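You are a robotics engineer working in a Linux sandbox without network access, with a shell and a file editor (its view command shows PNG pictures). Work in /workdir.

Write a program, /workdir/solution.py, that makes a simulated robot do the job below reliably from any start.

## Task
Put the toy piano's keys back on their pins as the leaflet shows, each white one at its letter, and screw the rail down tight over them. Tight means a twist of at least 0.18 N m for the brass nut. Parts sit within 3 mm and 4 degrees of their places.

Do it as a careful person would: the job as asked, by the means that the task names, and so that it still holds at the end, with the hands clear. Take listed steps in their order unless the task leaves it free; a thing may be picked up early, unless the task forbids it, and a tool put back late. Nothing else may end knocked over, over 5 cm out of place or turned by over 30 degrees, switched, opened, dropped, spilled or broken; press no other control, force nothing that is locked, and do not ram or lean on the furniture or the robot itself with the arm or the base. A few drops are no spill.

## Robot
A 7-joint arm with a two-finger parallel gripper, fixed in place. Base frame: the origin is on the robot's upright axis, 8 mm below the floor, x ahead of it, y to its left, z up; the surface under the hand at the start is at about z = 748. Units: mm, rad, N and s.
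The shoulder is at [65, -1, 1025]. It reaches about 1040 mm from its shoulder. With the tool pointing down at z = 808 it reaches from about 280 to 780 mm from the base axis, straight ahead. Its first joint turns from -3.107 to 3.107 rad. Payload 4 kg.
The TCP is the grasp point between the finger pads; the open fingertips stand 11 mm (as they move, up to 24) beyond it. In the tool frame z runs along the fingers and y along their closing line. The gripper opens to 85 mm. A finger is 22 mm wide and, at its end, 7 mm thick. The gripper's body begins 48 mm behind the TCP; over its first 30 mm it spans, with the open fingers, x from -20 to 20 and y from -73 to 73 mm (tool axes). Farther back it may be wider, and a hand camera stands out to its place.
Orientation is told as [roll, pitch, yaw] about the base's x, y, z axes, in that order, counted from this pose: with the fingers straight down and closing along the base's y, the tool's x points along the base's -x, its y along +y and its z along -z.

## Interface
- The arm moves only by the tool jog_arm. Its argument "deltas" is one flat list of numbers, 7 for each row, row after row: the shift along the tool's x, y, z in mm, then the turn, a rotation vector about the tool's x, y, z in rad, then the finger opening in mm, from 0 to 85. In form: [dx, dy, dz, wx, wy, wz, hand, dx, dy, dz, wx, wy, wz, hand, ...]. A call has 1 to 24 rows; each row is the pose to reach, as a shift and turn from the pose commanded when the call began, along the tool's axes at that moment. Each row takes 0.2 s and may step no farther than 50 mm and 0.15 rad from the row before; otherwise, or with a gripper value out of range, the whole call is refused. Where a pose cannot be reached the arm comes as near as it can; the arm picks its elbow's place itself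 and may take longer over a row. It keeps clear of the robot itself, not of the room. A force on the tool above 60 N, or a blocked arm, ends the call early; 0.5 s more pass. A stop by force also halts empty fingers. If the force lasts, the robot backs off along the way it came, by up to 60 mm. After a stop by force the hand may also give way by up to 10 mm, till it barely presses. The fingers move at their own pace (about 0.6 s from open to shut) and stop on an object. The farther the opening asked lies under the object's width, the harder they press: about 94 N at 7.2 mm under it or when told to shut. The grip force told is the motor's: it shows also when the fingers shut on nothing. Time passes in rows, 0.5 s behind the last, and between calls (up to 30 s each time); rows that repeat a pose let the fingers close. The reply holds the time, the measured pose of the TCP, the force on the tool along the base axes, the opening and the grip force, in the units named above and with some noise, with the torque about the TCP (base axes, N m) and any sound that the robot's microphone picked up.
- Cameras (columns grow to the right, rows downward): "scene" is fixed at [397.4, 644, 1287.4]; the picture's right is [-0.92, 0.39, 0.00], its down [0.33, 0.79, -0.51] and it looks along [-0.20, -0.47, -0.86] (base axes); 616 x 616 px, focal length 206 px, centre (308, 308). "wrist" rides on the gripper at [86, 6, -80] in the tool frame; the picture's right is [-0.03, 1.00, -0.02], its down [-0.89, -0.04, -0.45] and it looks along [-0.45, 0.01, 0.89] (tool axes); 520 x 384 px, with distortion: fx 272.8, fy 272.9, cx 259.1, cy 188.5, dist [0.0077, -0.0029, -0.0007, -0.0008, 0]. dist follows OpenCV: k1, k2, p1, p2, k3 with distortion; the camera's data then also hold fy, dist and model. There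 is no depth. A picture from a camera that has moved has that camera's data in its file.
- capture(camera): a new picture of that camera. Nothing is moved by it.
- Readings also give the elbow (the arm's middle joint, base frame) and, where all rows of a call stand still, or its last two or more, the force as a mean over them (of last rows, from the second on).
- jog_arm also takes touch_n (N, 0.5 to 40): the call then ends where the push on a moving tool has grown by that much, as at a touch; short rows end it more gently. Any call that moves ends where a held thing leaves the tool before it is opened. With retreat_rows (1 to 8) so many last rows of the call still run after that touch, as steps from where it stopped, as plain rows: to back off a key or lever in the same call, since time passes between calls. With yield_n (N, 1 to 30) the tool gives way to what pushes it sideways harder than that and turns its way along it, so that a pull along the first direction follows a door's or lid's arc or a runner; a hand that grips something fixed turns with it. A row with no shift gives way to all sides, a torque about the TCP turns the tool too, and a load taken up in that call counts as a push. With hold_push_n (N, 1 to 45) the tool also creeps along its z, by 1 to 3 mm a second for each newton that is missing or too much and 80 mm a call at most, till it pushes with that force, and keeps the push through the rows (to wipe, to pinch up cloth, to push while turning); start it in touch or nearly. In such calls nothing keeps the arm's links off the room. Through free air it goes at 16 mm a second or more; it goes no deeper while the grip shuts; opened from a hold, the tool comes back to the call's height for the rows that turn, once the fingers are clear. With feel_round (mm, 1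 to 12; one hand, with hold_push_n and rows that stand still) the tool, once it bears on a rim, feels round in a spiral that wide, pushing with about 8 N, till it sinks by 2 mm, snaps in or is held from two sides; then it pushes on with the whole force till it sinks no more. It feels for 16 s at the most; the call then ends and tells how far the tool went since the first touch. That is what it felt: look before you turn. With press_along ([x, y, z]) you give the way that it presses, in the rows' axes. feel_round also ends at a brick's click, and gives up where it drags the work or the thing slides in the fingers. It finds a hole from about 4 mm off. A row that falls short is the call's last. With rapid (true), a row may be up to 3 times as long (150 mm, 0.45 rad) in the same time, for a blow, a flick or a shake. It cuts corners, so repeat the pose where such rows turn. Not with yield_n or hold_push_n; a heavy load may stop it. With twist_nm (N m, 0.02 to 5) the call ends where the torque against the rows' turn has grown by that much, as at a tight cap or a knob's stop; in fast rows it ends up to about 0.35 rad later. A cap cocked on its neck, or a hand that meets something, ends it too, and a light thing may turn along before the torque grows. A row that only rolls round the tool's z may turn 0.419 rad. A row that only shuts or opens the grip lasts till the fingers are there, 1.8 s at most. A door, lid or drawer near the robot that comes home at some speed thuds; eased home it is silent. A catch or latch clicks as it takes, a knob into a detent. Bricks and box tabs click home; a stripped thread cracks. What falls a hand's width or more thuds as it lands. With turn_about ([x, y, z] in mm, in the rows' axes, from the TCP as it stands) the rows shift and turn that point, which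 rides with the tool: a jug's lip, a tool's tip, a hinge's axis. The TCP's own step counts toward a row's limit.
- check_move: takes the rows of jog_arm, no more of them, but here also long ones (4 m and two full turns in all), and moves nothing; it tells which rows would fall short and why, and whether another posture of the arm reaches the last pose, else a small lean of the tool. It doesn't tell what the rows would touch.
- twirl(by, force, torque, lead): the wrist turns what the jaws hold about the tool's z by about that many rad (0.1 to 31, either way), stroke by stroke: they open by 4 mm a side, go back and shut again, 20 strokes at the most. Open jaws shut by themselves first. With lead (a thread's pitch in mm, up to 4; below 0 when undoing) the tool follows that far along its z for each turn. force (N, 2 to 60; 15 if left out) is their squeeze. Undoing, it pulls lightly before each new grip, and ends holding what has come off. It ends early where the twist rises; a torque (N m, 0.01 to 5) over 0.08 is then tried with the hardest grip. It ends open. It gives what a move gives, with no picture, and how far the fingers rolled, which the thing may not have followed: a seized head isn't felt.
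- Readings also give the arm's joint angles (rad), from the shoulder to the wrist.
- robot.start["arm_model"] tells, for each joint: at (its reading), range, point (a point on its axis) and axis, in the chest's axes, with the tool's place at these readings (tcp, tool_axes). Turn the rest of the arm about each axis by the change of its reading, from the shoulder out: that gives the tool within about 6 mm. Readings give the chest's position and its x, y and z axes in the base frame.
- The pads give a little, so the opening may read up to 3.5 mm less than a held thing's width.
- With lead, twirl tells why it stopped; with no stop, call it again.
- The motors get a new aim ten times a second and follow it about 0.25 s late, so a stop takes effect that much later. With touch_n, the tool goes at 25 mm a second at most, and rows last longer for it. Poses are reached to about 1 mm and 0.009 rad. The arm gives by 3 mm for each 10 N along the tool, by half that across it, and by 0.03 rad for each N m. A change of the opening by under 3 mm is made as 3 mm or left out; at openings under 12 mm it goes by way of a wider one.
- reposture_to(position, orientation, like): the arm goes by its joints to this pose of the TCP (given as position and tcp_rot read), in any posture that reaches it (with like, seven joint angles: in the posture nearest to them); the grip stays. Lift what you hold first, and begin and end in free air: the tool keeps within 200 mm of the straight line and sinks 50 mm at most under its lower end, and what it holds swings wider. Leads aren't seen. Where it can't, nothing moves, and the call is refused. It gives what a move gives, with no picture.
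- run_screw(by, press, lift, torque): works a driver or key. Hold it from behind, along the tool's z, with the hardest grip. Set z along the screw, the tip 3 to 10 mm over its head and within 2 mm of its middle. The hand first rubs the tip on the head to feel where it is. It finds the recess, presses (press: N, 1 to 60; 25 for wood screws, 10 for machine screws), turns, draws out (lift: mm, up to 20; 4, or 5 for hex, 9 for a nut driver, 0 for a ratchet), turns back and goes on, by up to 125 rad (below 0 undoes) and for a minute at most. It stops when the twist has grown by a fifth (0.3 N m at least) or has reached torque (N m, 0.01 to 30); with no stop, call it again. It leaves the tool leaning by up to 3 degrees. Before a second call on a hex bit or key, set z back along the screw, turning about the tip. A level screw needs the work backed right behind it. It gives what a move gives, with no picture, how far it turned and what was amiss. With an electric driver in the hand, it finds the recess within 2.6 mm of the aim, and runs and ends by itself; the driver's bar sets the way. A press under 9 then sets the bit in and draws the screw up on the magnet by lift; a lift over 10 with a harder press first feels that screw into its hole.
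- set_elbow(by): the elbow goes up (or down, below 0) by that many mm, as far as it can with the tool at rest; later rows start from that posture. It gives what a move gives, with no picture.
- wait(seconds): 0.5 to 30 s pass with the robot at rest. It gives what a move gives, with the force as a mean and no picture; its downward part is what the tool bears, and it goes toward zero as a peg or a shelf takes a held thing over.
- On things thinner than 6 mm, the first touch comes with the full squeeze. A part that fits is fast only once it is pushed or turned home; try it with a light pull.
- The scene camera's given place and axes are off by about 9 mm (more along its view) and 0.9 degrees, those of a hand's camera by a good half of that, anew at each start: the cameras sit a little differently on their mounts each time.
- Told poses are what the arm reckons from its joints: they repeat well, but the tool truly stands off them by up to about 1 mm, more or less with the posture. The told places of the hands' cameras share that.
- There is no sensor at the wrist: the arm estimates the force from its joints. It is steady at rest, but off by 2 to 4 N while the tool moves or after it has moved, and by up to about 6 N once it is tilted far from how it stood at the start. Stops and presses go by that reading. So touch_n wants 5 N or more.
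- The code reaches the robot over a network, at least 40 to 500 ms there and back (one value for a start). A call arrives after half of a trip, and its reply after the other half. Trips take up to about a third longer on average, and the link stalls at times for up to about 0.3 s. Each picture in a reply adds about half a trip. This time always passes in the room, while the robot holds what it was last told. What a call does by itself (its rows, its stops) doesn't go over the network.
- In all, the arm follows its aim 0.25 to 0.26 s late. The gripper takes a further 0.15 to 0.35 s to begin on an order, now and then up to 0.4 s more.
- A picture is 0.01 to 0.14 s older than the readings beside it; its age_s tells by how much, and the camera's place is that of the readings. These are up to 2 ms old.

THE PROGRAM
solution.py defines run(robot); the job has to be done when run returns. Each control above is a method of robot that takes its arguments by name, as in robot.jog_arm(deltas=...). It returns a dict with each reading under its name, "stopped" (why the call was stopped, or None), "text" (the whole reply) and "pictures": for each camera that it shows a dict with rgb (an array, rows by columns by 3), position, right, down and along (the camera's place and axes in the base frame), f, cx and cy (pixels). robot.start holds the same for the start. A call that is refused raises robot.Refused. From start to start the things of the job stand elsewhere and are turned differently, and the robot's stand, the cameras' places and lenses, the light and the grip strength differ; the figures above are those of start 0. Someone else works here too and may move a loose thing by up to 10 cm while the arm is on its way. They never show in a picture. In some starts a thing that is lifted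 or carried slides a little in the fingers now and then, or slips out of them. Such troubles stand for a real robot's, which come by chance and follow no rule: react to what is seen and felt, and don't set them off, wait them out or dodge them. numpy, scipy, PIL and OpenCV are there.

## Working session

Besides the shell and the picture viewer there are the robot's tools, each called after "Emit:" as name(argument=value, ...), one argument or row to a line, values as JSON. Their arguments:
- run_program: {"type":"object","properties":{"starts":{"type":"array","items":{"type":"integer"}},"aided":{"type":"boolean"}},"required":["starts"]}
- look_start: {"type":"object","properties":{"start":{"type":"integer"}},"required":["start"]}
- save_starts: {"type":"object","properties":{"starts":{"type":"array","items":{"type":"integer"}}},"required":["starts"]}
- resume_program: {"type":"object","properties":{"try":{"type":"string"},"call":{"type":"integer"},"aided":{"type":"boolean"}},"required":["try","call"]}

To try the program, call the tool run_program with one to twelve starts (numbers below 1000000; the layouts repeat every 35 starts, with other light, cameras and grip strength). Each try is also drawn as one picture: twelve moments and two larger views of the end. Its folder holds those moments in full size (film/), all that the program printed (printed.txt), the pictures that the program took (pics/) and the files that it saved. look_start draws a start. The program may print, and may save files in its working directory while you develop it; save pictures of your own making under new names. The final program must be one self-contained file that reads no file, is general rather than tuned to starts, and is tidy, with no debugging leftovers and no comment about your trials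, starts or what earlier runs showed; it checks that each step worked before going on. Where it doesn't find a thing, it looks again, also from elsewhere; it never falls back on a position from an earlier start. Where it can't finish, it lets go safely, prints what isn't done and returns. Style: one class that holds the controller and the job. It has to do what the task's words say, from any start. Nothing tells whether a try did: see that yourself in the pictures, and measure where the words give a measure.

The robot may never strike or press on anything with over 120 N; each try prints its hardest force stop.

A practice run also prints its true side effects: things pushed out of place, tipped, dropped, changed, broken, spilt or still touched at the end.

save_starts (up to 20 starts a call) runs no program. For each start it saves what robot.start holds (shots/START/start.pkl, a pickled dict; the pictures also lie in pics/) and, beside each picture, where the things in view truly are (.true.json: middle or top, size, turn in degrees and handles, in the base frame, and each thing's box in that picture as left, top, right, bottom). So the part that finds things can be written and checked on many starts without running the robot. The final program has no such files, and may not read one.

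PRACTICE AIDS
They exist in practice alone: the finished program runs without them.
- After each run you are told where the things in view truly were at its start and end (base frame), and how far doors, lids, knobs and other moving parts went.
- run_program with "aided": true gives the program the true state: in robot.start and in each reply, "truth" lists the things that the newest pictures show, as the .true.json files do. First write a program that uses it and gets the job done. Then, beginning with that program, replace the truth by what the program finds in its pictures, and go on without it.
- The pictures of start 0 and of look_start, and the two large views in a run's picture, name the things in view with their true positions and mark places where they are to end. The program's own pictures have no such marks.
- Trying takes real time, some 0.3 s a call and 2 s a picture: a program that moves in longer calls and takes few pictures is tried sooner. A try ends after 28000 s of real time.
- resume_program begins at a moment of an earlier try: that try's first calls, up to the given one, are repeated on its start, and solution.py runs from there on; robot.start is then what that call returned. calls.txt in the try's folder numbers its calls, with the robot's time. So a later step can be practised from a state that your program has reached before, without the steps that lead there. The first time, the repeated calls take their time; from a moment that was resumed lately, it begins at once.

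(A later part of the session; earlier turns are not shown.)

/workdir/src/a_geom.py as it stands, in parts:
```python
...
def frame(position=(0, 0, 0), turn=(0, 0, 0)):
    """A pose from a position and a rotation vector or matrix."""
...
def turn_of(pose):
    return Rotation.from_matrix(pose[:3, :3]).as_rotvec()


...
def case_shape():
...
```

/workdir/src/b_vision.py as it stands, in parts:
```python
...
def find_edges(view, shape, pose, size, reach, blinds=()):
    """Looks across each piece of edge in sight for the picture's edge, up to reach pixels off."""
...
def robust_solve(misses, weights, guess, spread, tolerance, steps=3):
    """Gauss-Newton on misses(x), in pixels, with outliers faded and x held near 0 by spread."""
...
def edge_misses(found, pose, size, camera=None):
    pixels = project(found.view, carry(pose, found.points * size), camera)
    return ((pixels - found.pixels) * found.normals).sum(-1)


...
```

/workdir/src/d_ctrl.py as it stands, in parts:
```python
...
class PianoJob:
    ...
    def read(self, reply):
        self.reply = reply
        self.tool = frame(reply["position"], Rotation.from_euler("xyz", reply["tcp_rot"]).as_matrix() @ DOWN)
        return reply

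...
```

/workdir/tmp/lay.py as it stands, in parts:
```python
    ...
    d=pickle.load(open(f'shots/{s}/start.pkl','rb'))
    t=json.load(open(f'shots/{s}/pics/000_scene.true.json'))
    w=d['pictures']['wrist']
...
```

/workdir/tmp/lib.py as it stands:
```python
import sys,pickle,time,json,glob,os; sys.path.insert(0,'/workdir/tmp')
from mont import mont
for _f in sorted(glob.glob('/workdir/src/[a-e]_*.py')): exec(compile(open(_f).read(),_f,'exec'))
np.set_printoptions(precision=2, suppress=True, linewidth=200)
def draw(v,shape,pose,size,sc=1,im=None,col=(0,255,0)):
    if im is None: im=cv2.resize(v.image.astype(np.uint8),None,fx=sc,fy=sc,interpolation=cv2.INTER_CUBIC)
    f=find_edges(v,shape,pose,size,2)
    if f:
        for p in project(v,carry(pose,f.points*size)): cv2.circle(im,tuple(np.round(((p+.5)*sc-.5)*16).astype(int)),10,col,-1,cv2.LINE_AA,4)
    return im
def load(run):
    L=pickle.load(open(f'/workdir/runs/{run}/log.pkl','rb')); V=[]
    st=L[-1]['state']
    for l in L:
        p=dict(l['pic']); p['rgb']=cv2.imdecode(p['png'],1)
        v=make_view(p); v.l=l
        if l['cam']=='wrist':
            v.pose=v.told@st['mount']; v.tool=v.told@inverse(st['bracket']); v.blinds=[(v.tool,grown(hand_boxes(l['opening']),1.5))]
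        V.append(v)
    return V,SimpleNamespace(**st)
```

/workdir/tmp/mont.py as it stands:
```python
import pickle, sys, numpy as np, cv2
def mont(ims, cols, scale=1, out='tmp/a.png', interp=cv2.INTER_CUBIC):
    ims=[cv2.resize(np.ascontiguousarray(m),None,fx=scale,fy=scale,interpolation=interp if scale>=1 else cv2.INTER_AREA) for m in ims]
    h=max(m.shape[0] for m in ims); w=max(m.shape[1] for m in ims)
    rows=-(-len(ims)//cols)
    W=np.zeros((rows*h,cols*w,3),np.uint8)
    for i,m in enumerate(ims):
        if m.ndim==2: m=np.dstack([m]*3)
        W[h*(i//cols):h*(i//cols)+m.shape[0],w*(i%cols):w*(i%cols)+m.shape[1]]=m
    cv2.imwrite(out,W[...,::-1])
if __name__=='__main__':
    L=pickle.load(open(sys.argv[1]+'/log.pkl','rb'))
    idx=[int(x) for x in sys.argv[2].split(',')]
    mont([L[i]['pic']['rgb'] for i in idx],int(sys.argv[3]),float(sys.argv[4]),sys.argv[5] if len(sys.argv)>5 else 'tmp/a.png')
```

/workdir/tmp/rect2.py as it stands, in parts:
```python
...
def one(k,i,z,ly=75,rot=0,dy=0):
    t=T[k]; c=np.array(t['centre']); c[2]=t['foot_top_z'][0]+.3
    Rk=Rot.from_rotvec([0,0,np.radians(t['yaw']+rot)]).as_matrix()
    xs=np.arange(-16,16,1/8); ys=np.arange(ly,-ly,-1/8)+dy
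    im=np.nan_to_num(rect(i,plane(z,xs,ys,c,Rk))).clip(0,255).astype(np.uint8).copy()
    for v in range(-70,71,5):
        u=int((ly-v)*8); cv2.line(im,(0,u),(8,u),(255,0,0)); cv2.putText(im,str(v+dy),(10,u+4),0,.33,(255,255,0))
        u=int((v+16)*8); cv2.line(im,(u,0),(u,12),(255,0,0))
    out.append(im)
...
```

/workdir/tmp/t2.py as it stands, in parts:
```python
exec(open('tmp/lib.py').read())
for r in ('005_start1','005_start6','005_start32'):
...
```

Emit:
run_program(
  starts=[1,4,6,8,9,11,14,16,21,24,32,33],
  aided=true,
)

```text
start 1: the program ran to its end; ended at 58 s after 36 calls; force stops 0; side effects: none; picture: runs/007_start1/film.png
truly, at the start (base frame, mm): white piano key middle [670.0, 242.0, 762.0], turned 122.0 degrees; black piano key middle [189.0, 407.0, 767.0], turned 10.0 degrees; white piano key middle [558.0, 272.0, 762.0], turned -51.0 degrees; black piano key middle [117.0, 421.0, 767.0], turned 133.0 degrees; white piano key middle [599.0, 230.0, 762.0], turned 127.0 degrees; white piano key middle [185.0, 569.0, 762.0], turned 157.0 degrees; black piano key middle [60.0, 470.0, 767.0], turned -166.0 degrees; white piano key middle [233.0, 562.0, 762.0], turned 161.0 degrees; black piano key middle [419.0, 187.0, 767.0], turned -54.0 degrees; white piano key middle [527.0, 303.0, 762.0], turned -49.0 degrees; black piano key middle [465.0, 139.0, 767.0], turned 93.0 degrees; white piano key middle [131.0, 622.0, 762.0], turned 158.0 degrees; white piano key middle [266.0, 512.0, 762.0], turned -40.0 degrees; stop rail middle [260.0, 247.0, 762.0], turned 146.0 degrees; brass nut middle [735.0, 234.0, 751.0], turned 58.0 degrees; brass nut middle [666.0, 104.0, 751.0], turned -106.0 degrees
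truly, at the end (base frame, mm): white piano key middle [670.0, 242.0, 762.0], turned 122.0 degrees; black piano key middle [189.0, 407.0, 767.0], turned 10.0 degrees; white piano key middle [558.0, 272.0, 762.0], turned -51.0 degrees; black piano key middle [117.0, 421.0, 767.0], turned 133.0 degrees; white piano key middle [599.0, 230.0, 762.0], turned 127.0 degrees; white piano key middle [185.0, 569.0, 762.0], turned 157.0 degrees; black piano key middle [60.0, 470.0, 767.0], turned -166.0 degrees; white piano key middle [233.0, 562.0, 762.0], turned 161.0 degrees; black piano key middle [419.0, 187.0, 767.0], turned -54.0 degrees; white piano key middle [527.0, 303.0, 762.0], turned -49.0 degrees; black piano key middle [465.0, 139.0, 767.0], turned 93.0 degrees; white piano key middle [131.0, 622.0, 762.0], turned 158.0 degrees; white piano key middle [266.0, 512.0, 762.0], turned -40.0 degrees; stop rail middle [260.0, 247.0, 762.0], turned 146.0 degrees; brass nut middle [735.0, 234.0, 751.0], turned 58.0 degrees; toy piano case middle [377.0, 382.0, 787.0], turned -38.0 degrees
calib 6 0.9526003949967083 0.9822777846469498 [388.33 396.8  770.38] [  4.22  -5.41 -10.74] [-12.61  14.72   0.76]
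err [-0.17  0.27 -0.02] [-0.   -2.   -0.37] [-1.4, 0.8, 0.3]
27.1 -0.4; 25.5 -0.2; 24.1 2.6; 24.1 6.6; real 49 cpu 3 pics 16

start 4: the program ran to its end; ended at 60 s after 36 calls; force stops 0; side effects: none; picture: runs/007_start4/film.png
truly, at the start (base frame, mm): white piano key middle [499.0, 320.0, 749.0], turned 123.0 degrees; black piano key middle [173.0, 473.0, 754.0], turned 153.0 degrees; white piano key middle [558.0, 245.0, 749.0], turned -13.0 degrees; black piano key middle [78.0, 524.0, 754.0], turned 104.0 degrees; white piano key middle [258.0, 577.0, 749.0], turned -53.0 degrees; white piano key middle [470.0, 337.0, 749.0], turned -52.0 degrees; black piano key middle [43.0, 569.0, 754.0], turned 130.0 degrees; white piano key middle [223.0, 607.0, 749.0], turned -46.0 degrees; black piano key middle [386.0, 236.0, 754.0], turned -87.0 degrees; white piano key middle [686.0, 237.0, 746.0], turned -177.0 degrees; black piano key middle [416.0, 169.0, 754.0], turned 74.0 degrees; white piano key middle [121.0, 690.0, 749.0], turned -45.0 degrees; white piano key middle [203.0, 643.0, 749.0], turned -42.0 degrees; stop rail middle [238.0, 317.0, 749.0], turned 126.0 degrees; brass nut middle [394.0, 98.0, 748.0], turned 92.0 degrees; brass nut middle [549.0, 84.0, 739.0], turned 74.0 degrees
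truly, at the end (base frame, mm): white piano key middle [499.0, 320.0, 749.0], turned 123.0 degrees; black piano key middle [173.0, 473.0, 754.0], turned 153.0 degrees; white piano key middle [558.0, 245.0, 749.0], turned -13.0 degrees; black piano key middle [78.0, 524.0, 754.0], turned 104.0 degrees; white piano key middle [258.0, 577.0, 749.0], turned -53.0 degrees; white piano key middle [470.0, 337.0, 749.0], turned -52.0 degrees; black piano key middle [43.0, 569.0, 754.0], turned 130.0 degrees; white piano key middle [223.0, 607.0, 749.0], turned -46.0 degrees; black piano key middle [386.0, 236.0, 754.0], turned -87.0 degrees; black piano key middle [416.0, 169.0, 754.0], turned 74.0 degrees; white piano key middle [121.0, 690.0, 749.0], turned -45.0 degrees; white piano key middle [203.0, 643.0, 749.0], turned -42.0 degrees; stop rail middle [238.0, 317.0, 749.0], turned 126.0 degrees; brass nut middle [394.0, 98.0, 748.0], turned 92.0 degrees; brass nut middle [549.0, 84.0, 739.0], turned 74.0 degrees; toy piano case middle [341.0, 434.0, 774.0], turned -46.0 degrees
calib 6 0.932762030323006 0.9786791453206388 [354.6  446.81 758.  ] [  4.25   4.44 -12.38] [ 0.82 -2.26  9.51]
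err [0.15 0.14 0.1 ] [-2.   -1.    1.62] [-0.2, 1.8, -0.9]
26.8 0.3; 25.0 -0.1; 24.2 2.7; 24.2 6.0; real 56 cpu 4 pics 16

start 6: the program ran to its end; ended at 56 s after 36 calls; force stops 0; side effects: none; picture: runs/007_start6/film.png
truly, at the start (base frame, mm): white piano key middle [538.0, 233.0, 753.0], turned -51.0 degrees; black piano key middle [181.0, 386.0, 759.0], turned 91.0 degrees; white piano key middle [613.0, 169.0, 753.0], turned 137.0 degrees; black piano key middle [164.0, 444.0, 759.0], turned 132.0 degrees; white piano key middle [228.0, 614.0, 753.0], turned -51.0 degrees; white piano key middle [574.0, 197.0, 753.0], turned -44.0 degrees; black piano key middle [126.0, 487.0, 759.0], turned -23.0 degrees; white piano key middle [332.0, 486.0, 753.0], turned -50.0 degrees; black piano key middle [409.0, 116.0, 759.0], turned 139.0 degrees; white piano key middle [312.0, 531.0, 753.0], turned -59.0 degrees; black piano key middle [444.0, 75.0, 759.0], turned 119.0 degrees; white piano key middle [250.0, 556.0, 753.0], turned -53.0 degrees; white piano key middle [670.0, 80.0, 751.0], turned 47.0 degrees; stop rail middle [285.0, 226.0, 753.0], turned -65.0 degrees; brass nut middle [517.0, -76.0, 743.0], turned 36.0 degrees; brass nut middle [528.0, -1.0, 752.0], turned 18.0 degrees
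truly, at the end (base frame, mm): white piano key middle [538.0, 233.0, 753.0], turned -51.0 degrees; black piano key middle [181.0, 386.0, 759.0], turned 91.0 degrees; white piano key middle [613.0, 169.0, 753.0], turned 137.0 degrees; black piano key middle [164.0, 444.0, 759.0], turned 132.0 degrees; white piano key middle [228.0, 614.0, 753.0], turned -51.0 degrees; white piano key middle [574.0, 197.0, 753.0], turned -44.0 degrees; black piano key middle [126.0, 487.0, 759.0], turned -23.0 degrees; white piano key middle [332.0, 486.0, 753.0], turned -50.0 degrees; black piano key middle [409.0, 116.0, 759.0], turned 139.0 degrees; white piano key middle [312.0, 531.0, 753.0], turned -59.0 degrees; black piano key middle [444.0, 75.0, 759.0], turned 119.0 degrees; white piano key middle [250.0, 556.0, 753.0], turned -53.0 degrees; white piano key middle [670.0, 80.0, 751.0], turned 47.0 degrees; stop rail middle [285.0, 226.0, 753.0], turned -65.0 degrees; brass nut middle [517.0, -76.0, 743.0], turned 36.0 degrees; brass nut middle [528.0, -1.0, 752.0], turned 18.0 degrees
calib 6 0.9229738780977896 0.9644603658992451 [413.7  345.37 762.84] [ 1.81 -0.55 -3.6 ] [ 6.97 -0.61 12.86]
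err [0.24 0.75 0.04] [-2.   -0.    0.79] [-2.3, -0.3, 0.2]
27.3 0.2; 25.2 0.2; 23.3 0.5; 23.1 4.9; real 46 cpu 3 pics 16

start 8: the program ran to its end; ended at 54 s after 36 calls; force stops 0; side effects: none; picture: runs/007_start8/film.png
truly, at the start (base frame, mm): white piano key middle [474.0, 478.0, 766.0], turned 123.0 degrees; black piano key middle [116.0, 537.0, 771.0], turned -31.0 degrees; white piano key middle [522.0, 432.0, 766.0], turned 135.0 degrees; black piano key middle [78.0, 575.0, 771.0], turned 137.0 degrees; white piano key middle [554.0, 404.0, 766.0], turned 141.0 degrees; white piano key middle [205.0, 706.0, 766.0], turned -54.0 degrees; black piano key middle [9.0, 626.0, 771.0], turned 103.0 degrees; white piano key middle [124.0, 732.0, 766.0], turned 157.0 degrees; black piano key middle [362.0, 337.0, 771.0], turned 161.0 degrees; white piano key middle [592.0, 356.0, 766.0], turned -53.0 degrees; black piano key middle [436.0, 304.0, 771.0], turned 154.0 degrees; white piano key middle [88.0, 785.0, 766.0], turned 159.0 degrees; white piano key middle [218.0, 663.0, 766.0], turned 132.0 degrees; stop rail middle [231.0, 386.0, 766.0], turned 137.0 degrees; brass nut middle [389.0, 234.0, 764.0], turned -125.0 degrees; brass nut middle [638.0, 306.0, 755.0], turned -22.0 degrees
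truly, at the end (base frame, mm): white piano key middle [474.0, 478.0, 766.0], turned 123.0 degrees; black piano key middle [116.0, 537.0, 771.0], turned -31.0 degrees; white piano key middle [522.0, 432.0, 766.0], turned 135.0 degrees; black piano key middle [78.0, 575.0, 771.0], turned 137.0 degrees; white piano key middle [554.0, 404.0, 766.0], turned 141.0 degrees; white piano key middle [205.0, 706.0, 766.0], turned -54.0 degrees; black piano key middle [9.0, 626.0, 771.0], turned 103.0 degrees; white piano key middle [124.0, 732.0, 766.0], turned 157.0 degrees; black piano key middle [362.0, 337.0, 771.0], turned 161.0 degrees; white piano key middle [592.0, 356.0, 766.0], turned -53.0 degrees; black piano key middle [436.0, 304.0, 771.0], turned 154.0 degrees; white piano key middle [88.0, 785.0, 766.0], turned 159.0 degrees; white piano key middle [218.0, 663.0, 766.0], turned 132.0 degrees; stop rail middle [231.0, 386.0, 766.0], turned 137.0 degrees; brass nut middle [389.0, 234.0, 764.0], turned -125.0 degrees; brass nut middle [638.0, 306.0, 755.0], turned -22.0 degrees
calib 6 0.9260539046302695 0.9710557539368833 [329.56 550.3  774.3 ] [-0.21  0.72 -7.85] [-1.05 -9.05 12.88]
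err [-0.61 -0.27 -0.4 ] [-3.    2.    0.32] [1.4, 0.2, -1.8]
26.7 -0.2; 24.9 -0.2; 24.4 2.8; 24.6 5.8; real 51 cpu 3 pics 16

start 9: the program ran to its end; ended at 70 s after 36 calls; force stops 0; side effects: none; picture: runs/007_start9/film.png
truly, at the start (base frame, mm): white piano key middle [553.0, 355.0, 759.0], turned -51.0 degrees; black piano key middle [236.0, 490.0, 764.0], turned -31.0 degrees; white piano key middle [598.0, 297.0, 759.0], turned 125.0 degrees; black piano key middle [204.0, 524.0, 764.0], turned -32.0 degrees; white piano key middle [328.0, 584.0, 759.0], turned -48.0 degrees; white piano key middle [249.0, 648.0, 759.0], turned 148.0 degrees; black piano key middle [129.0, 580.0, 764.0], turned -157.0 degrees; white piano key middle [302.0, 631.0, 759.0], turned 134.0 degrees; black piano key middle [442.0, 253.0, 764.0], turned -40.0 degrees; white piano key middle [726.0, 245.0, 757.0], turned -35.0 degrees; black piano key middle [513.0, 189.0, 764.0], turned 91.0 degrees; white piano key middle [654.0, 285.0, 759.0], turned -55.0 degrees; white piano key middle [215.0, 707.0, 759.0], turned -41.0 degrees; stop rail middle [320.0, 316.0, 759.0], turned 150.0 degrees; brass nut middle [517.0, 84.0, 757.0], turned -114.0 degrees; brass nut middle [345.0, 237.0, 757.0], turned -74.0 degrees
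truly, at the end (base frame, mm): white piano key middle [553.0, 355.0, 759.0], turned -51.0 degrees; black piano key middle [236.0, 490.0, 764.0], turned -31.0 degrees; black piano key middle [204.0, 524.0, 764.0], turned -32.0 degrees; white piano key middle [328.0, 584.0, 759.0], turned -48.0 degrees; white piano key middle [249.0, 648.0, 759.0], turned 148.0 degrees; black piano key middle [129.0, 580.0, 764.0], turned -157.0 degrees; white piano key middle [302.0, 631.0, 759.0], turned 134.0 degrees; black piano key middle [442.0, 253.0, 764.0], turned -40.0 degrees; white piano key middle [726.0, 245.0, 757.0], turned -35.0 degrees; black piano key middle [513.0, 189.0, 764.0], turned 91.0 degrees; white piano key middle [215.0, 707.0, 759.0], turned -41.0 degrees; stop rail middle [320.0, 316.0, 759.0], turned 150.0 degrees; brass nut middle [345.0, 237.0, 757.0], turned -74.0 degrees; toy piano case middle [422.0, 446.0, 784.0], turned -46.0 degrees; blue project board middle [398.0, 423.0, 746.0], turned -46.0 degrees; toy piano leaflet middle [621.0, 645.0, 874.0], turned -53.0 degrees
calib 6 0.9522821576763485 0.9782129755965644 [434.74 458.63 767.86] [  4.41   3.18 -11.93] [ 6.73 11.2  -7.63]
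err [-0.32  0.16  0.26] [ 0.    0.   -0.63] [0.2, 1.1, 2.3]
27.2 1.2; 25.4 1.7; 23.9 3.7; 23.8 8.2; real 62 cpu 3 pics 16

start 11: the program ran to its end; ended at 68 s after 36 calls; force stops 0; side effects: none; picture: runs/007_start11/film.png
truly, at the start (base frame, mm): white piano key middle [175.0, 600.0, 762.0], turned -59.0 degrees; black piano key middle [91.0, 483.0, 768.0], turned -4.0 degrees; white piano key middle [407.0, 401.0, 762.0], turned -37.0 degrees; black piano key middle [34.0, 499.0, 768.0], turned 132.0 degrees; white piano key middle [36.0, 743.0, 760.0], turned 2.0 degrees; white piano key middle [533.0, 317.0, 762.0], turned 118.0 degrees; black piano key middle [9.0, 570.0, 768.0], turned 142.0 degrees; white piano key middle [155.0, 652.0, 762.0], turned 129.0 degrees; black piano key middle [345.0, 269.0, 768.0], turned -43.0 degrees; white piano key middle [560.0, 254.0, 762.0], turned -99.0 degrees; black piano key middle [382.0, 213.0, 768.0], turned -2.0 degrees; white piano key middle [465.0, 371.0, 762.0], turned 150.0 degrees; white piano key middle [97.0, 674.0, 762.0], turned -30.0 degrees; stop rail middle [159.0, 358.0, 762.0], turned 146.0 degrees; brass nut middle [242.0, 243.0, 761.0], turned 126.0 degrees; brass nut middle [282.0, 211.0, 761.0], turned 155.0 degrees
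truly, at the end (base frame, mm): white piano key middle [175.0, 600.0, 762.0], turned -59.0 degrees; black piano key middle [91.0, 483.0, 768.0], turned -4.0 degrees; white piano key middle [407.0, 401.0, 762.0], turned -37.0 degrees; black piano key middle [34.0, 499.0, 768.0], turned 132.0 degrees; white piano key middle [36.0, 743.0, 760.0], turned 2.0 degrees; white piano key middle [533.0, 317.0, 762.0], turned 118.0 degrees; black piano key middle [9.0, 570.0, 768.0], turned 142.0 degrees; white piano key middle [155.0, 652.0, 762.0], turned 129.0 degrees; black piano key middle [345.0, 269.0, 768.0], turned -43.0 degrees; white piano key middle [560.0, 254.0, 762.0], turned -99.0 degrees; black piano key middle [382.0, 213.0, 768.0], turned -2.0 degrees; white piano key middle [465.0, 371.0, 762.0], turned 150.0 degrees; white piano key middle [97.0, 674.0, 762.0], turned -30.0 degrees; stop rail middle [159.0, 358.0, 762.0], turned 146.0 degrees; brass nut middle [242.0, 243.0, 761.0], turned 126.0 degrees; brass nut middle [282.0, 211.0, 761.0], turned 155.0 degrees
calib 6 0.967654986522911 0.9444671143094157 [292.01 481.78 770.93] [-1.86 -2.29 -2.61] [-2.01  0.94  4.62]
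err [-0.18  0.52 -0.07] [-2.    2.   -0.24] [-0.4, 0.1, -0.2]
27.4 -0.1; 25.1 -0.1; 24.2 2.5; 24.2 6.6; real 61 cpu 3 pics 16

start 14: the program ran to its end; ended at 55 s after 37 calls; force stops 0; side effects: none; picture: runs/007_start14/film.png
truly, at the start (base frame, mm): white piano key middle [578.0, -133.0, 757.0], turned -106.0 degrees; black piano key middle [410.0, 194.0, 763.0], turned 110.0 degrees; white piano key middle [567.0, 294.0, 757.0], turned -95.0 degrees; black piano key middle [390.0, 247.0, 763.0], turned -52.0 degrees; white piano key middle [584.0, 192.0, 757.0], turned -90.0 degrees; white piano key middle [569.0, 347.0, 757.0], turned 74.0 degrees; black piano key middle [409.0, 297.0, 763.0], turned -71.0 degrees; white piano key middle [552.0, -243.0, 757.0], turned -87.0 degrees; black piano key middle [424.0, -128.0, 763.0], turned -147.0 degrees; white piano key middle [527.0, -348.0, 754.0], turned -141.0 degrees; black piano key middle [416.0, -219.0, 763.0], turned 94.0 degrees; white piano key middle [584.0, -203.0, 757.0], turned 105.0 degrees; white piano key middle [564.0, 236.0, 757.0], turned 82.0 degrees; stop rail middle [373.0, 41.0, 757.0], turned 99.0 degrees; brass nut middle [631.0, -340.0, 747.0], turned -110.0 degrees; brass nut middle [413.0, -369.0, 747.0], turned 85.0 degrees
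truly, at the end (base frame, mm): white piano key middle [578.0, -133.0, 757.0], turned -106.0 degrees; black piano key middle [410.0, 194.0, 763.0], turned 110.0 degrees; white piano key middle [567.0, 294.0, 757.0], turned -95.0 degrees; black piano key middle [390.0, 247.0, 763.0], turned -52.0 degrees; white piano key middle [584.0, 192.0, 757.0], turned -90.0 degrees; white piano key middle [569.0, 347.0, 757.0], turned 74.0 degrees; black piano key middle [409.0, 297.0, 763.0], turned -71.0 degrees; white piano key middle [552.0, -243.0, 757.0], turned -87.0 degrees; black piano key middle [424.0, -128.0, 763.0], turned -147.0 degrees; white piano key middle [527.0, -348.0, 754.0], turned -141.0 degrees; black piano key middle [416.0, -219.0, 763.0], turned 94.0 degrees; white piano key middle [584.0, -203.0, 757.0], turned 105.0 degrees; white piano key middle [564.0, 236.0, 757.0], turned 82.0 degrees; stop rail middle [373.0, 41.0, 757.0], turned 99.0 degrees; brass nut middle [631.0, -340.0, 747.0], turned -110.0 degrees; brass nut middle [413.0, -369.0, 747.0], turned 85.0 degrees
calib 6 0.939894319682959 0.9719993280779983 [551.34  32.54 765.99] [-6.82 -5.07  8.12] [2.26 6.76 8.51]
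err [ 0.07 -0.82  0.19] [ 0.   -0.    1.15] [1.0, -2.2, -0.8]
27.3 0.0; 25.0 0.6; 24.5 4.9; 24.5 8.2; real 46 cpu 3 pics 16

start 16: the program ran to its end; ended at 57 s after 36 calls; force stops 0; side effects: none; picture: runs/007_start16/film.png
truly, at the start (base frame, mm): white piano key middle [700.0, 171.0, 756.0], turned 131.0 degrees; black piano key middle [272.0, 403.0, 761.0], turned -37.0 degrees; white piano key middle [285.0, 601.0, 756.0], turned -51.0 degrees; black piano key middle [250.0, 438.0, 761.0], turned -46.0 degrees; white piano key middle [660.0, 222.0, 756.0], turned 132.0 degrees; white piano key middle [360.0, 553.0, 756.0], turned -47.0 degrees; black piano key middle [222.0, 465.0, 761.0], turned -48.0 degrees; white piano key middle [316.0, 575.0, 756.0], turned 124.0 degrees; black piano key middle [503.0, 174.0, 761.0], turned -64.0 degrees; white piano key middle [772.0, 123.0, 754.0], turned -159.0 degrees; black piano key middle [529.0, 93.0, 761.0], turned 143.0 degrees; white piano key middle [409.0, 495.0, 756.0], turned -46.0 degrees; white piano key middle [608.0, 255.0, 756.0], turned 133.0 degrees; stop rail middle [358.0, 263.0, 756.0], turned -55.0 degrees; brass nut middle [568.0, 23.0, 754.0], turned -165.0 degrees; brass nut middle [487.0, 7.0, 748.0], turned 138.0 degrees
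truly, at the end (base frame, mm): white piano key middle [700.0, 171.0, 756.0], turned 131.0 degrees; black piano key middle [272.0, 403.0, 761.0], turned -37.0 degrees; white piano key middle [285.0, 601.0, 756.0], turned -51.0 degrees; black piano key middle [250.0, 438.0, 761.0], turned -46.0 degrees; white piano key middle [660.0, 222.0, 756.0], turned 132.0 degrees; white piano key middle [360.0, 553.0, 756.0], turned -47.0 degrees; black piano key middle [222.0, 465.0, 761.0], turned -48.0 degrees; white piano key middle [316.0, 575.0, 756.0], turned 124.0 degrees; black piano key middle [503.0, 174.0, 761.0], turned -64.0 degrees; white piano key middle [772.0, 123.0, 754.0], turned -159.0 degrees; black piano key middle [529.0, 93.0, 761.0], turned 143.0 degrees; white piano key middle [409.0, 495.0, 756.0], turned -46.0 degrees; white piano key middle [608.0, 255.0, 756.0], turned 133.0 degrees; stop rail middle [358.0, 263.0, 756.0], turned -55.0 degrees; brass nut middle [487.0, 7.0, 748.0], turned 138.0 degrees; toy piano case middle [476.0, 351.0, 781.0], turned -49.0 degrees
calib 6 0.9581950895819509 0.9901435856899811 [490.1  363.21 764.55] [ -8.5    1.7  -16.17] [ 2.07  6.3  11.71]
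err [-0.19  0.44  0.45] [-3.   -0.    2.25] [-0.1, -1.4, -1.4]
26.8 -0.4; 24.9 -1.0; 24.3 1.4; 24.3 4.9; real 55 cpu 4 pics 16

start 21: the program ran to its end; ended at 65 s after 36 calls; force stops 0; side effects: none; picture: runs/007_start21/film.png
truly, at the start (base frame, mm): white piano key middle [564.0, 238.0, 763.0], turned -55.0 degrees; black piano key middle [226.0, 380.0, 768.0], turned 136.0 degrees; white piano key middle [354.0, 466.0, 763.0], turned 115.0 degrees; black piano key middle [202.0, 394.0, 768.0], turned 140.0 degrees; white piano key middle [243.0, 590.0, 763.0], turned 128.0 degrees; white piano key middle [654.0, 153.0, 763.0], turned 126.0 degrees; black piano key middle [164.0, 452.0, 768.0], turned -41.0 degrees; white piano key middle [596.0, 187.0, 763.0], turned 106.0 degrees; black piano key middle [447.0, 105.0, 768.0], turned 128.0 degrees; white piano key middle [738.0, 135.0, 763.0], turned -52.0 degrees; black piano key middle [511.0, 56.0, 768.0], turned -76.0 degrees; white piano key middle [327.0, 516.0, 763.0], turned -48.0 degrees; white piano key middle [291.0, 531.0, 763.0], turned 134.0 degrees; stop rail middle [311.0, 193.0, 763.0], turned -57.0 degrees; brass nut middle [642.0, -10.0, 752.0], turned 119.0 degrees; brass nut middle [387.0, 86.0, 761.0], turned -154.0 degrees
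truly, at the end (base frame, mm): white piano key middle [564.0, 238.0, 763.0], turned -55.0 degrees; black piano key middle [226.0, 380.0, 768.0], turned 136.0 degrees; white piano key middle [354.0, 466.0, 763.0], turned 115.0 degrees; black piano key middle [202.0, 394.0, 768.0], turned 140.0 degrees; white piano key middle [243.0, 590.0, 763.0], turned 128.0 degrees; white piano key middle [654.0, 153.0, 763.0], turned 126.0 degrees; black piano key middle [164.0, 452.0, 768.0], turned -41.0 degrees; white piano key middle [596.0, 187.0, 763.0], turned 106.0 degrees; black piano key middle [447.0, 105.0, 768.0], turned 128.0 degrees; white piano key middle [738.0, 135.0, 763.0], turned -52.0 degrees; black piano key middle [511.0, 56.0, 768.0], turned -76.0 degrees; white piano key middle [327.0, 516.0, 763.0], turned -48.0 degrees; white piano key middle [291.0, 531.0, 763.0], turned 134.0 degrees; stop rail middle [311.0, 193.0, 763.0], turned -57.0 degrees; brass nut middle [642.0, -10.0, 752.0], turned 119.0 degrees; brass nut middle [387.0, 86.0, 761.0], turned -154.0 degrees
calib 6 0.9168848167539267 0.9421573214294995 [450.77 333.74 771.53] [ 2.63 -2.2  -2.8 ] [-0.65  1.97 -5.68]
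err [  96.04 -108.48 -164.77] [332.45 219.69 988.86] [-0.2, 2.3, 0.3]
193.1 1.1; 191.0 0.9; 189.2 1.3; 187.2 1.6; real 56 cpu 3 pics 16

start 24: the program ran to its end; ended at 53 s after 36 calls; force stops 0; side effects: none; picture: runs/007_start24/film.png
truly, at the start (base frame, mm): white piano key middle [667.0, 361.0, 750.0], turned -55.0 degrees; black piano key middle [326.0, 485.0, 755.0], turned 146.0 degrees; white piano key middle [441.0, 644.0, 750.0], turned 125.0 degrees; black piano key middle [297.0, 558.0, 755.0], turned -55.0 degrees; white piano key middle [690.0, 310.0, 750.0], turned -37.0 degrees; white piano key middle [379.0, 720.0, 750.0], turned 118.0 degrees; black piano key middle [259.0, 581.0, 755.0], turned 138.0 degrees; white piano key middle [734.0, 264.0, 750.0], turned -42.0 degrees; black piano key middle [551.0, 253.0, 755.0], turned 120.0 degrees; white piano key middle [811.0, 268.0, 750.0], turned -26.0 degrees; black piano key middle [596.0, 177.0, 755.0], turned -41.0 degrees; white piano key middle [396.0, 665.0, 750.0], turned -53.0 degrees; white piano key middle [456.0, 586.0, 750.0], turned -53.0 degrees; stop rail middle [424.0, 344.0, 750.0], turned 124.0 degrees; brass nut middle [770.0, 115.0, 739.0], turned 57.0 degrees; brass nut middle [657.0, 120.0, 748.0], turned 94.0 degrees
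truly, at the end (base frame, mm): white piano key middle [667.0, 361.0, 750.0], turned -55.0 degrees; black piano key middle [326.0, 485.0, 755.0], turned 146.0 degrees; white piano key middle [441.0, 644.0, 750.0], turned 125.0 degrees; black piano key middle [297.0, 558.0, 755.0], turned -55.0 degrees; white piano key middle [379.0, 720.0, 750.0], turned 118.0 degrees; black piano key middle [259.0, 581.0, 755.0], turned 138.0 degrees; white piano key middle [734.0, 264.0, 750.0], turned -42.0 degrees; black piano key middle [551.0, 253.0, 755.0], turned 120.0 degrees; black piano key middle [596.0, 177.0, 755.0], turned -41.0 degrees; white piano key middle [396.0, 665.0, 750.0], turned -53.0 degrees; white piano key middle [456.0, 586.0, 750.0], turned -53.0 degrees; stop rail middle [424.0, 344.0, 750.0], turned 124.0 degrees; brass nut middle [770.0, 115.0, 739.0], turned 57.0 degrees; brass nut middle [657.0, 120.0, 748.0], turned 94.0 degrees; toy piano case middle [538.0, 448.0, 774.0], turned -50.0 degrees; blue project board middle [512.0, 427.0, 736.0], turned -50.0 degrees
calib 6 0.9614082599864591 0.9421684567657337 [551.25 459.76 758.43] [ 1.55 -1.01 11.79] [-8.35  2.03  4.57]
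err [ 0.22 -0.07 -0.47] [-2.    4.    0.13] [-0.4, -1.1, -0.5]
26.9 0.3; 25.1 -0.9; 24.6 1.6; 24.6 3.8; real 45 cpu 3 pics 16

start 32: the program ran to its end; ended at 55 s after 36 calls; force stops 0; side effects: none; picture: runs/007_start32/film.png
truly, at the start (base frame, mm): white piano key middle [83.0, 743.0, 766.0], turned -4.0 degrees; black piano key middle [102.0, 531.0, 771.0], turned -42.0 degrees; white piano key middle [138.0, 680.0, 766.0], turned -14.0 degrees; black piano key middle [90.0, 558.0, 771.0], turned 137.0 degrees; white piano key middle [458.0, 444.0, 766.0], turned -30.0 degrees; white piano key middle [191.0, 666.0, 766.0], turned -31.0 degrees; black piano key middle [50.0, 598.0, 771.0], turned 171.0 degrees; white piano key middle [237.0, 646.0, 766.0], turned 136.0 degrees; black piano key middle [360.0, 295.0, 771.0], turned 130.0 degrees; white piano key middle [688.0, 364.0, 757.0], turned -107.0 degrees; black piano key middle [407.0, 292.0, 771.0], turned -59.0 degrees; white piano key middle [504.0, 389.0, 766.0], turned -33.0 degrees; white piano key middle [542.0, 363.0, 766.0], turned 139.0 degrees; stop rail middle [216.0, 369.0, 766.0], turned 150.0 degrees; brass nut middle [524.0, 246.0, 764.0], turned -30.0 degrees; brass nut middle [420.0, 169.0, 764.0], turned 27.0 degrees
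truly, at the end (base frame, mm): white piano key middle [83.0, 743.0, 766.0], turned -4.0 degrees; black piano key middle [102.0, 531.0, 771.0], turned -42.0 degrees; white piano key middle [138.0, 680.0, 766.0], turned -14.0 degrees; black piano key middle [90.0, 558.0, 771.0], turned 137.0 degrees; white piano key middle [458.0, 444.0, 766.0], turned -30.0 degrees; white piano key middle [191.0, 666.0, 766.0], turned -31.0 degrees; black piano key middle [50.0, 598.0, 771.0], turned 171.0 degrees; white piano key middle [237.0, 646.0, 766.0], turned 136.0 degrees; black piano key middle [360.0, 295.0, 771.0], turned 130.0 degrees; black piano key middle [407.0, 292.0, 771.0], turned -59.0 degrees; white piano key middle [504.0, 389.0, 766.0], turned -33.0 degrees; white piano key middle [542.0, 363.0, 766.0], turned 139.0 degrees; stop rail middle [216.0, 369.0, 766.0], turned 150.0 degrees; brass nut middle [420.0, 169.0, 764.0], turned 27.0 degrees; toy piano case middle [320.0, 508.0, 790.0], turned -39.0 degrees; blue project board middle [299.0, 482.0, 753.0], turned -39.0 degrees
calib 6 0.9534426229508197 0.9452414198157951 [331.01 521.94 774.2 ] [ 3.88 -1.28 -8.74] [7.55 1.43 2.7 ]
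err [-0.22 -0.27 -0.2 ] [ 2.   2.  -1.6] [-1.8, 1.3, -0.8]
27.4 -0.2; 25.5 0.5; 24.7 3.0; 24.7 6.0; real 51 cpu 3 pics 16

start 33: the program ran to its end; ended at 55 s after 36 calls; force stops 0; side effects: none; picture: runs/007_start33/film.png
truly, at the start (base frame, mm): white piano key middle [623.0, 220.0, 761.0], turned 134.0 degrees; black piano key middle [241.0, 447.0, 766.0], turned 104.0 degrees; white piano key middle [566.0, 306.0, 761.0], turned 114.0 degrees; black piano key middle [193.0, 485.0, 766.0], turned 134.0 degrees; white piano key middle [193.0, 683.0, 759.0], turned 56.0 degrees; white piano key middle [362.0, 531.0, 761.0], turned -54.0 degrees; black piano key middle [133.0, 557.0, 766.0], turned -165.0 degrees; white piano key middle [297.0, 621.0, 761.0], turned -53.0 degrees; black piano key middle [442.0, 212.0, 766.0], turned -48.0 degrees; white piano key middle [714.0, 171.0, 761.0], turned -144.0 degrees; black piano key middle [467.0, 124.0, 766.0], turned 129.0 degrees; white piano key middle [316.0, 581.0, 761.0], turned -51.0 degrees; white piano key middle [586.0, 255.0, 761.0], turned 130.0 degrees; stop rail middle [295.0, 295.0, 761.0], turned 146.0 degrees; brass nut middle [653.0, 145.0, 759.0], turned 93.0 degrees; brass nut middle [365.0, 163.0, 759.0], turned 158.0 degrees
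truly, at the end (base frame, mm): black piano key middle [241.0, 447.0, 766.0], turned 104.0 degrees; white piano key middle [566.0, 306.0, 761.0], turned 114.0 degrees; black piano key middle [193.0, 485.0, 766.0], turned 134.0 degrees; white piano key middle [193.0, 683.0, 759.0], turned 56.0 degrees; white piano key middle [362.0, 531.0, 761.0], turned -54.0 degrees; black piano key middle [133.0, 557.0, 766.0], turned -165.0 degrees; white piano key middle [297.0, 621.0, 761.0], turned -53.0 degrees; black piano key middle [442.0, 212.0, 766.0], turned -48.0 degrees; black piano key middle [467.0, 124.0, 766.0], turned 129.0 degrees; white piano key middle [316.0, 581.0, 761.0], turned -51.0 degrees; stop rail middle [295.0, 295.0, 761.0], turned 146.0 degrees; brass nut middle [365.0, 163.0, 759.0], turned 158.0 degrees; toy piano case middle [422.0, 395.0, 785.0], turned -52.0 degrees; blue project board middle [395.0, 375.0, 747.0], turned -52.0 degrees; toy piano leaflet middle [621.0, 578.0, 876.0], turned -47.0 degrees
calib 6 0.9442970822281167 0.943157328893365 [435.13 405.12 769.36] [ 0.01  0.71 -1.49] [ 4.6   2.54 -2.6 ]
err [-0.08  0.18  0.86] [-2.   -0.    0.67] [1.3, -2.1, 0.9]
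26.8 1.5; 24.8 1.2; 24.0 4.8; 24.0 9.1; real 53 cpu 3 pics 16
```

```bash
cd /workdir
cat > tmp/t3.py <<'E'
exec(open('tmp/lib.py').read())
shape=case_shape(); ims=[]
for s in (1,4,6,8,9,11,14,16,21,24,32,33):
    VV,st=load(f'007_start{s}'); V=VV[2:8]; ims.append(VV[14].image.astype(np.uint8)[:300])
    T=json.load(open(f'shots/{s}/pics/000_scene.true.json'))['things']
    rail=[x for x in T if x['name']=='stop rail'][0]; st_=rail['size'][0]/238; zt=rail['foot_top_z'][0]+19.2*st_
    F=[find_edges(v,shape,st.case,st.size,3) for v in V]; w=np.concatenate([f.weight for f in F])
    f0=V[0].focal.copy(); c0=V[0].centre.copy()
    def misses(x):
        for v in V: v.focal=f0*(1+x[11]); v.centre=c0+x[12:14]
        return np.concatenate([edge_misses(f,st.case@frame(x[:3],[x[14],x[15],x[3]]),st.size+x[4],f.view.told@st.mount@frame(x[5:8],x[8:11])) for f in F])
    for sp in ([1e-6,1e-3,1e-3,1e-5,1e-5],[.03,1e-3,1e-3,1e-5,1e-5],[.03,5,5,1e-5,1e-5]):
        x=np.zeros(16)
        for k in range(3): x,m=robust_solve(misses,w,x,[30,30,30,.2,.05,18,18,18,.02,.02,.02]+sp,.7)
        print(s,'mad %.3f'%np.median(abs(m)),'scale err %.4f'%(st.size+x[4]-st_),'z err %.1f'%(st.case[2,3]+x[2]-zt),'mount',(st.mount[:3,3]+x[5:8]).round(1),((turn_of(st.mount)+x[8:11])*1e3).round(1),'f %.4f'%x[11],x[12:14].round(1))
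mont(ims,4,.9)
E
python3 tmp/t3.py
```

```text
1 mad 0.183 scale err 0.0041 z err -1.4 mount [  4.3  -5.4 -10.9] [-12.6  14.6   0.7] f -0.0000 [-0. -0.]
1 mad 0.184 scale err 0.0132 z err -1.3 mount [  4.4  -5.  -11.3] [-12.   14.4   1.4] f -0.0087 [-0. -0.]
1 mad 0.178 scale err 0.0140 z err -1.3 mount [  4.3  -5.  -10.3] [-6.1 12.6  1.7] f -0.0129 [-0.5 -1.7]
4 mad 0.242 scale err -0.0005 z err -0.8 mount [  4.2   4.4 -12.3] [ 0.7 -2.2 10. ] f -0.0000 [-0.  0.]
4 mad 0.230 scale err 0.0030 z err -0.7 mount [  4.2   4.5 -12.4] [ 0.4 -2.2 10.3] f -0.0041 [-0. -0.]
4 mad 0.232 scale err 0.0084 z err -0.6 mount [  4.2   4.6 -12.7] [ 5.1 -3.2  9.5] f -0.0081 [-0.4 -1.3]
6 mad 0.275 scale err -0.0064 z err 0.2 mount [ 1.8 -0.6 -3.6] [ 6.9 -0.7 14.1] f -0.0000 [ 0. -0.]
6 mad 0.278 scale err -0.0047 z err 0.3 mount [ 1.8 -0.5 -3.6] [ 6.8 -0.5 13. ] f -0.0018 [ 0. -0.]
6 mad 0.265 scale err 0.0035 z err 0.4 mount [ 1.7 -0.5 -3.8] [11.9  2.2 11.3] f -0.0093 [ 0.7 -1.8]
8 mad 0.227 scale err 0.0064 z err -1.1 mount [-0.4  0.6 -7.3] [-1.4 -8.3 12.4] f 0.0000 [-0. -0.]
8 mad 0.228 scale err 0.0059 z err -1.1 mount [-0.4  0.6 -7.3] [-1.4 -8.3 12.5] f 0.0008 [-0. -0.]
8 mad 0.223 scale err 0.0106 z err -1.0 mount [-0.5  0.7 -6.7] [ 7.2 -7.7 12.1] f -0.0062 [ 0.  -2.3]
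9 mad 0.221 scale err 0.0053 z err -0.9 mount [  4.5   3.3 -12.4] [ 6.8 11.  -7.5] f -0.0000 [-0. -0.]
9 mad 0.216 scale err 0.0104 z err -0.7 mount [  4.5   3.5 -12.4] [ 7.2 11.2 -8.8] f -0.0061 [-0. -0.]
9 mad 0.213 scale err 0.0097 z err -0.7 mount [  4.5   3.5 -11.9] [10.  10.9 -8.4] f -0.0071 [-0.1 -0.9]
11 mad 0.206 scale err -0.0051 z err -1.3 mount [-1.9 -2.3 -2.6] [-2.1  1.1  4.5] f -0.0000 [ 0. -0.]
11 mad 0.207 scale err -0.0023 z err -1.2 mount [-1.8 -2.3 -2.5] [-2.3  0.7  5.3] f -0.0038 [ 0. -0.]
11 mad 0.186 scale err 0.0053 z err -1.0 mount [-1.8 -2.3 -3.2] [4.3 0.8 4.8] f -0.0088 [ 0.  -2.3]
14 mad 0.223 scale err -0.0078 z err -0.8 mount [-6.9 -5.1  8.3] [2.2 7.  8.1] f -0.0000 [-0.  0.]
14 mad 0.223 scale err -0.0022 z err -0.7 mount [-6.8 -5.1  8.3] [1.6 6.5 9.7] f -0.0066 [-0. -0.]
14 mad 0.218 scale err -0.0004 z err -0.7 mount [-6.9 -5.1  8.2] [3.5 5.  9.2] f -0.0081 [-0.5 -0.5]
16 mad 0.208 scale err 0.0016 z err -1.4 mount [ -8.6   1.6 -15.9] [ 1.9  6.8 12.2] f -0.0000 [-0.  0.]
16 mad 0.212 scale err 0.0131 z err -1.3 mount [ -8.6   2.2 -16.2] [ 2.5  6.2 11.8] f -0.0108 [-0. -0.]
16 mad 0.213 scale err 0.0139 z err -1.3 mount [ -8.6   2.2 -16. ] [ 5.   5.8 11.8] f -0.0124 [-0.2 -0.7]
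21 mad 0.212 scale err -0.0106 z err -0.9 mount [ 2.7 -2.1 -3.1] [-0.4  1.8 -6.2] f -0.0000 [-0. -0.]
21 mad 0.214 scale err -0.0102 z err -0.9 mount [ 3.  -2.1 -2.1] [-0.4  0.8 -6.1] f -0.0039 [-0. -0.]
21 mad 0.199 scale err -0.0047 z err -1.8 mount [ 2.3 -1.9 -4.2] [ 0.4 -4.8 -5. ] f -0.0020 [-2.1 -0.2]
24 mad 0.252 scale err -0.0044 z err -0.7 mount [ 1.5 -1.1 12.1] [-8.5  2.2  4.2] f -0.0000 [-0. -0.]
24 mad 0.248 scale err -0.0005 z err -0.7 mount [ 1.6 -1.  12. ] [-8.6  2.   4.7] f -0.0039 [-0. -0.]
24 mad 0.239 scale err 0.0077 z err -0.6 mount [ 1.7 -0.7 11.7] [-1.   1.3  5.4] f -0.0111 [-0.  -2.3]
32 mad 0.247 scale err 0.0042 z err -0.9 mount [ 3.9 -1.3 -8.8] [7.4 1.4 2.7] f -0.0000 [ 0. -0.]
32 mad 0.239 scale err 0.0108 z err -0.7 mount [ 3.9 -1.  -9. ] [7.9 1.4 3.5] f -0.0071 [ 0. -0.]
32 mad 0.222 scale err 0.0126 z err -0.6 mount [ 3.9 -0.9 -8.7] [14.1  2.6  2.8] f -0.0105 [ 0.3 -1.5]
33 mad 0.282 scale err -0.0068 z err -0.9 mount [ 0.1  0.7 -1.4] [ 4.6  2.5 -4. ] f -0.0000 [-0. -0.]
33 mad 0.282 scale err -0.0061 z err -0.9 mount [ 0.1  0.7 -1.4] [ 4.6  2.6 -4.1] f -0.0007 [-0. -0.]
33 mad 0.269 scale err -0.0041 z err -0.8 mount [ 0.1  0.8 -1.5] [ 7.8  1.6 -3.4] f -0.0027 [-0.3 -1. ]
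```

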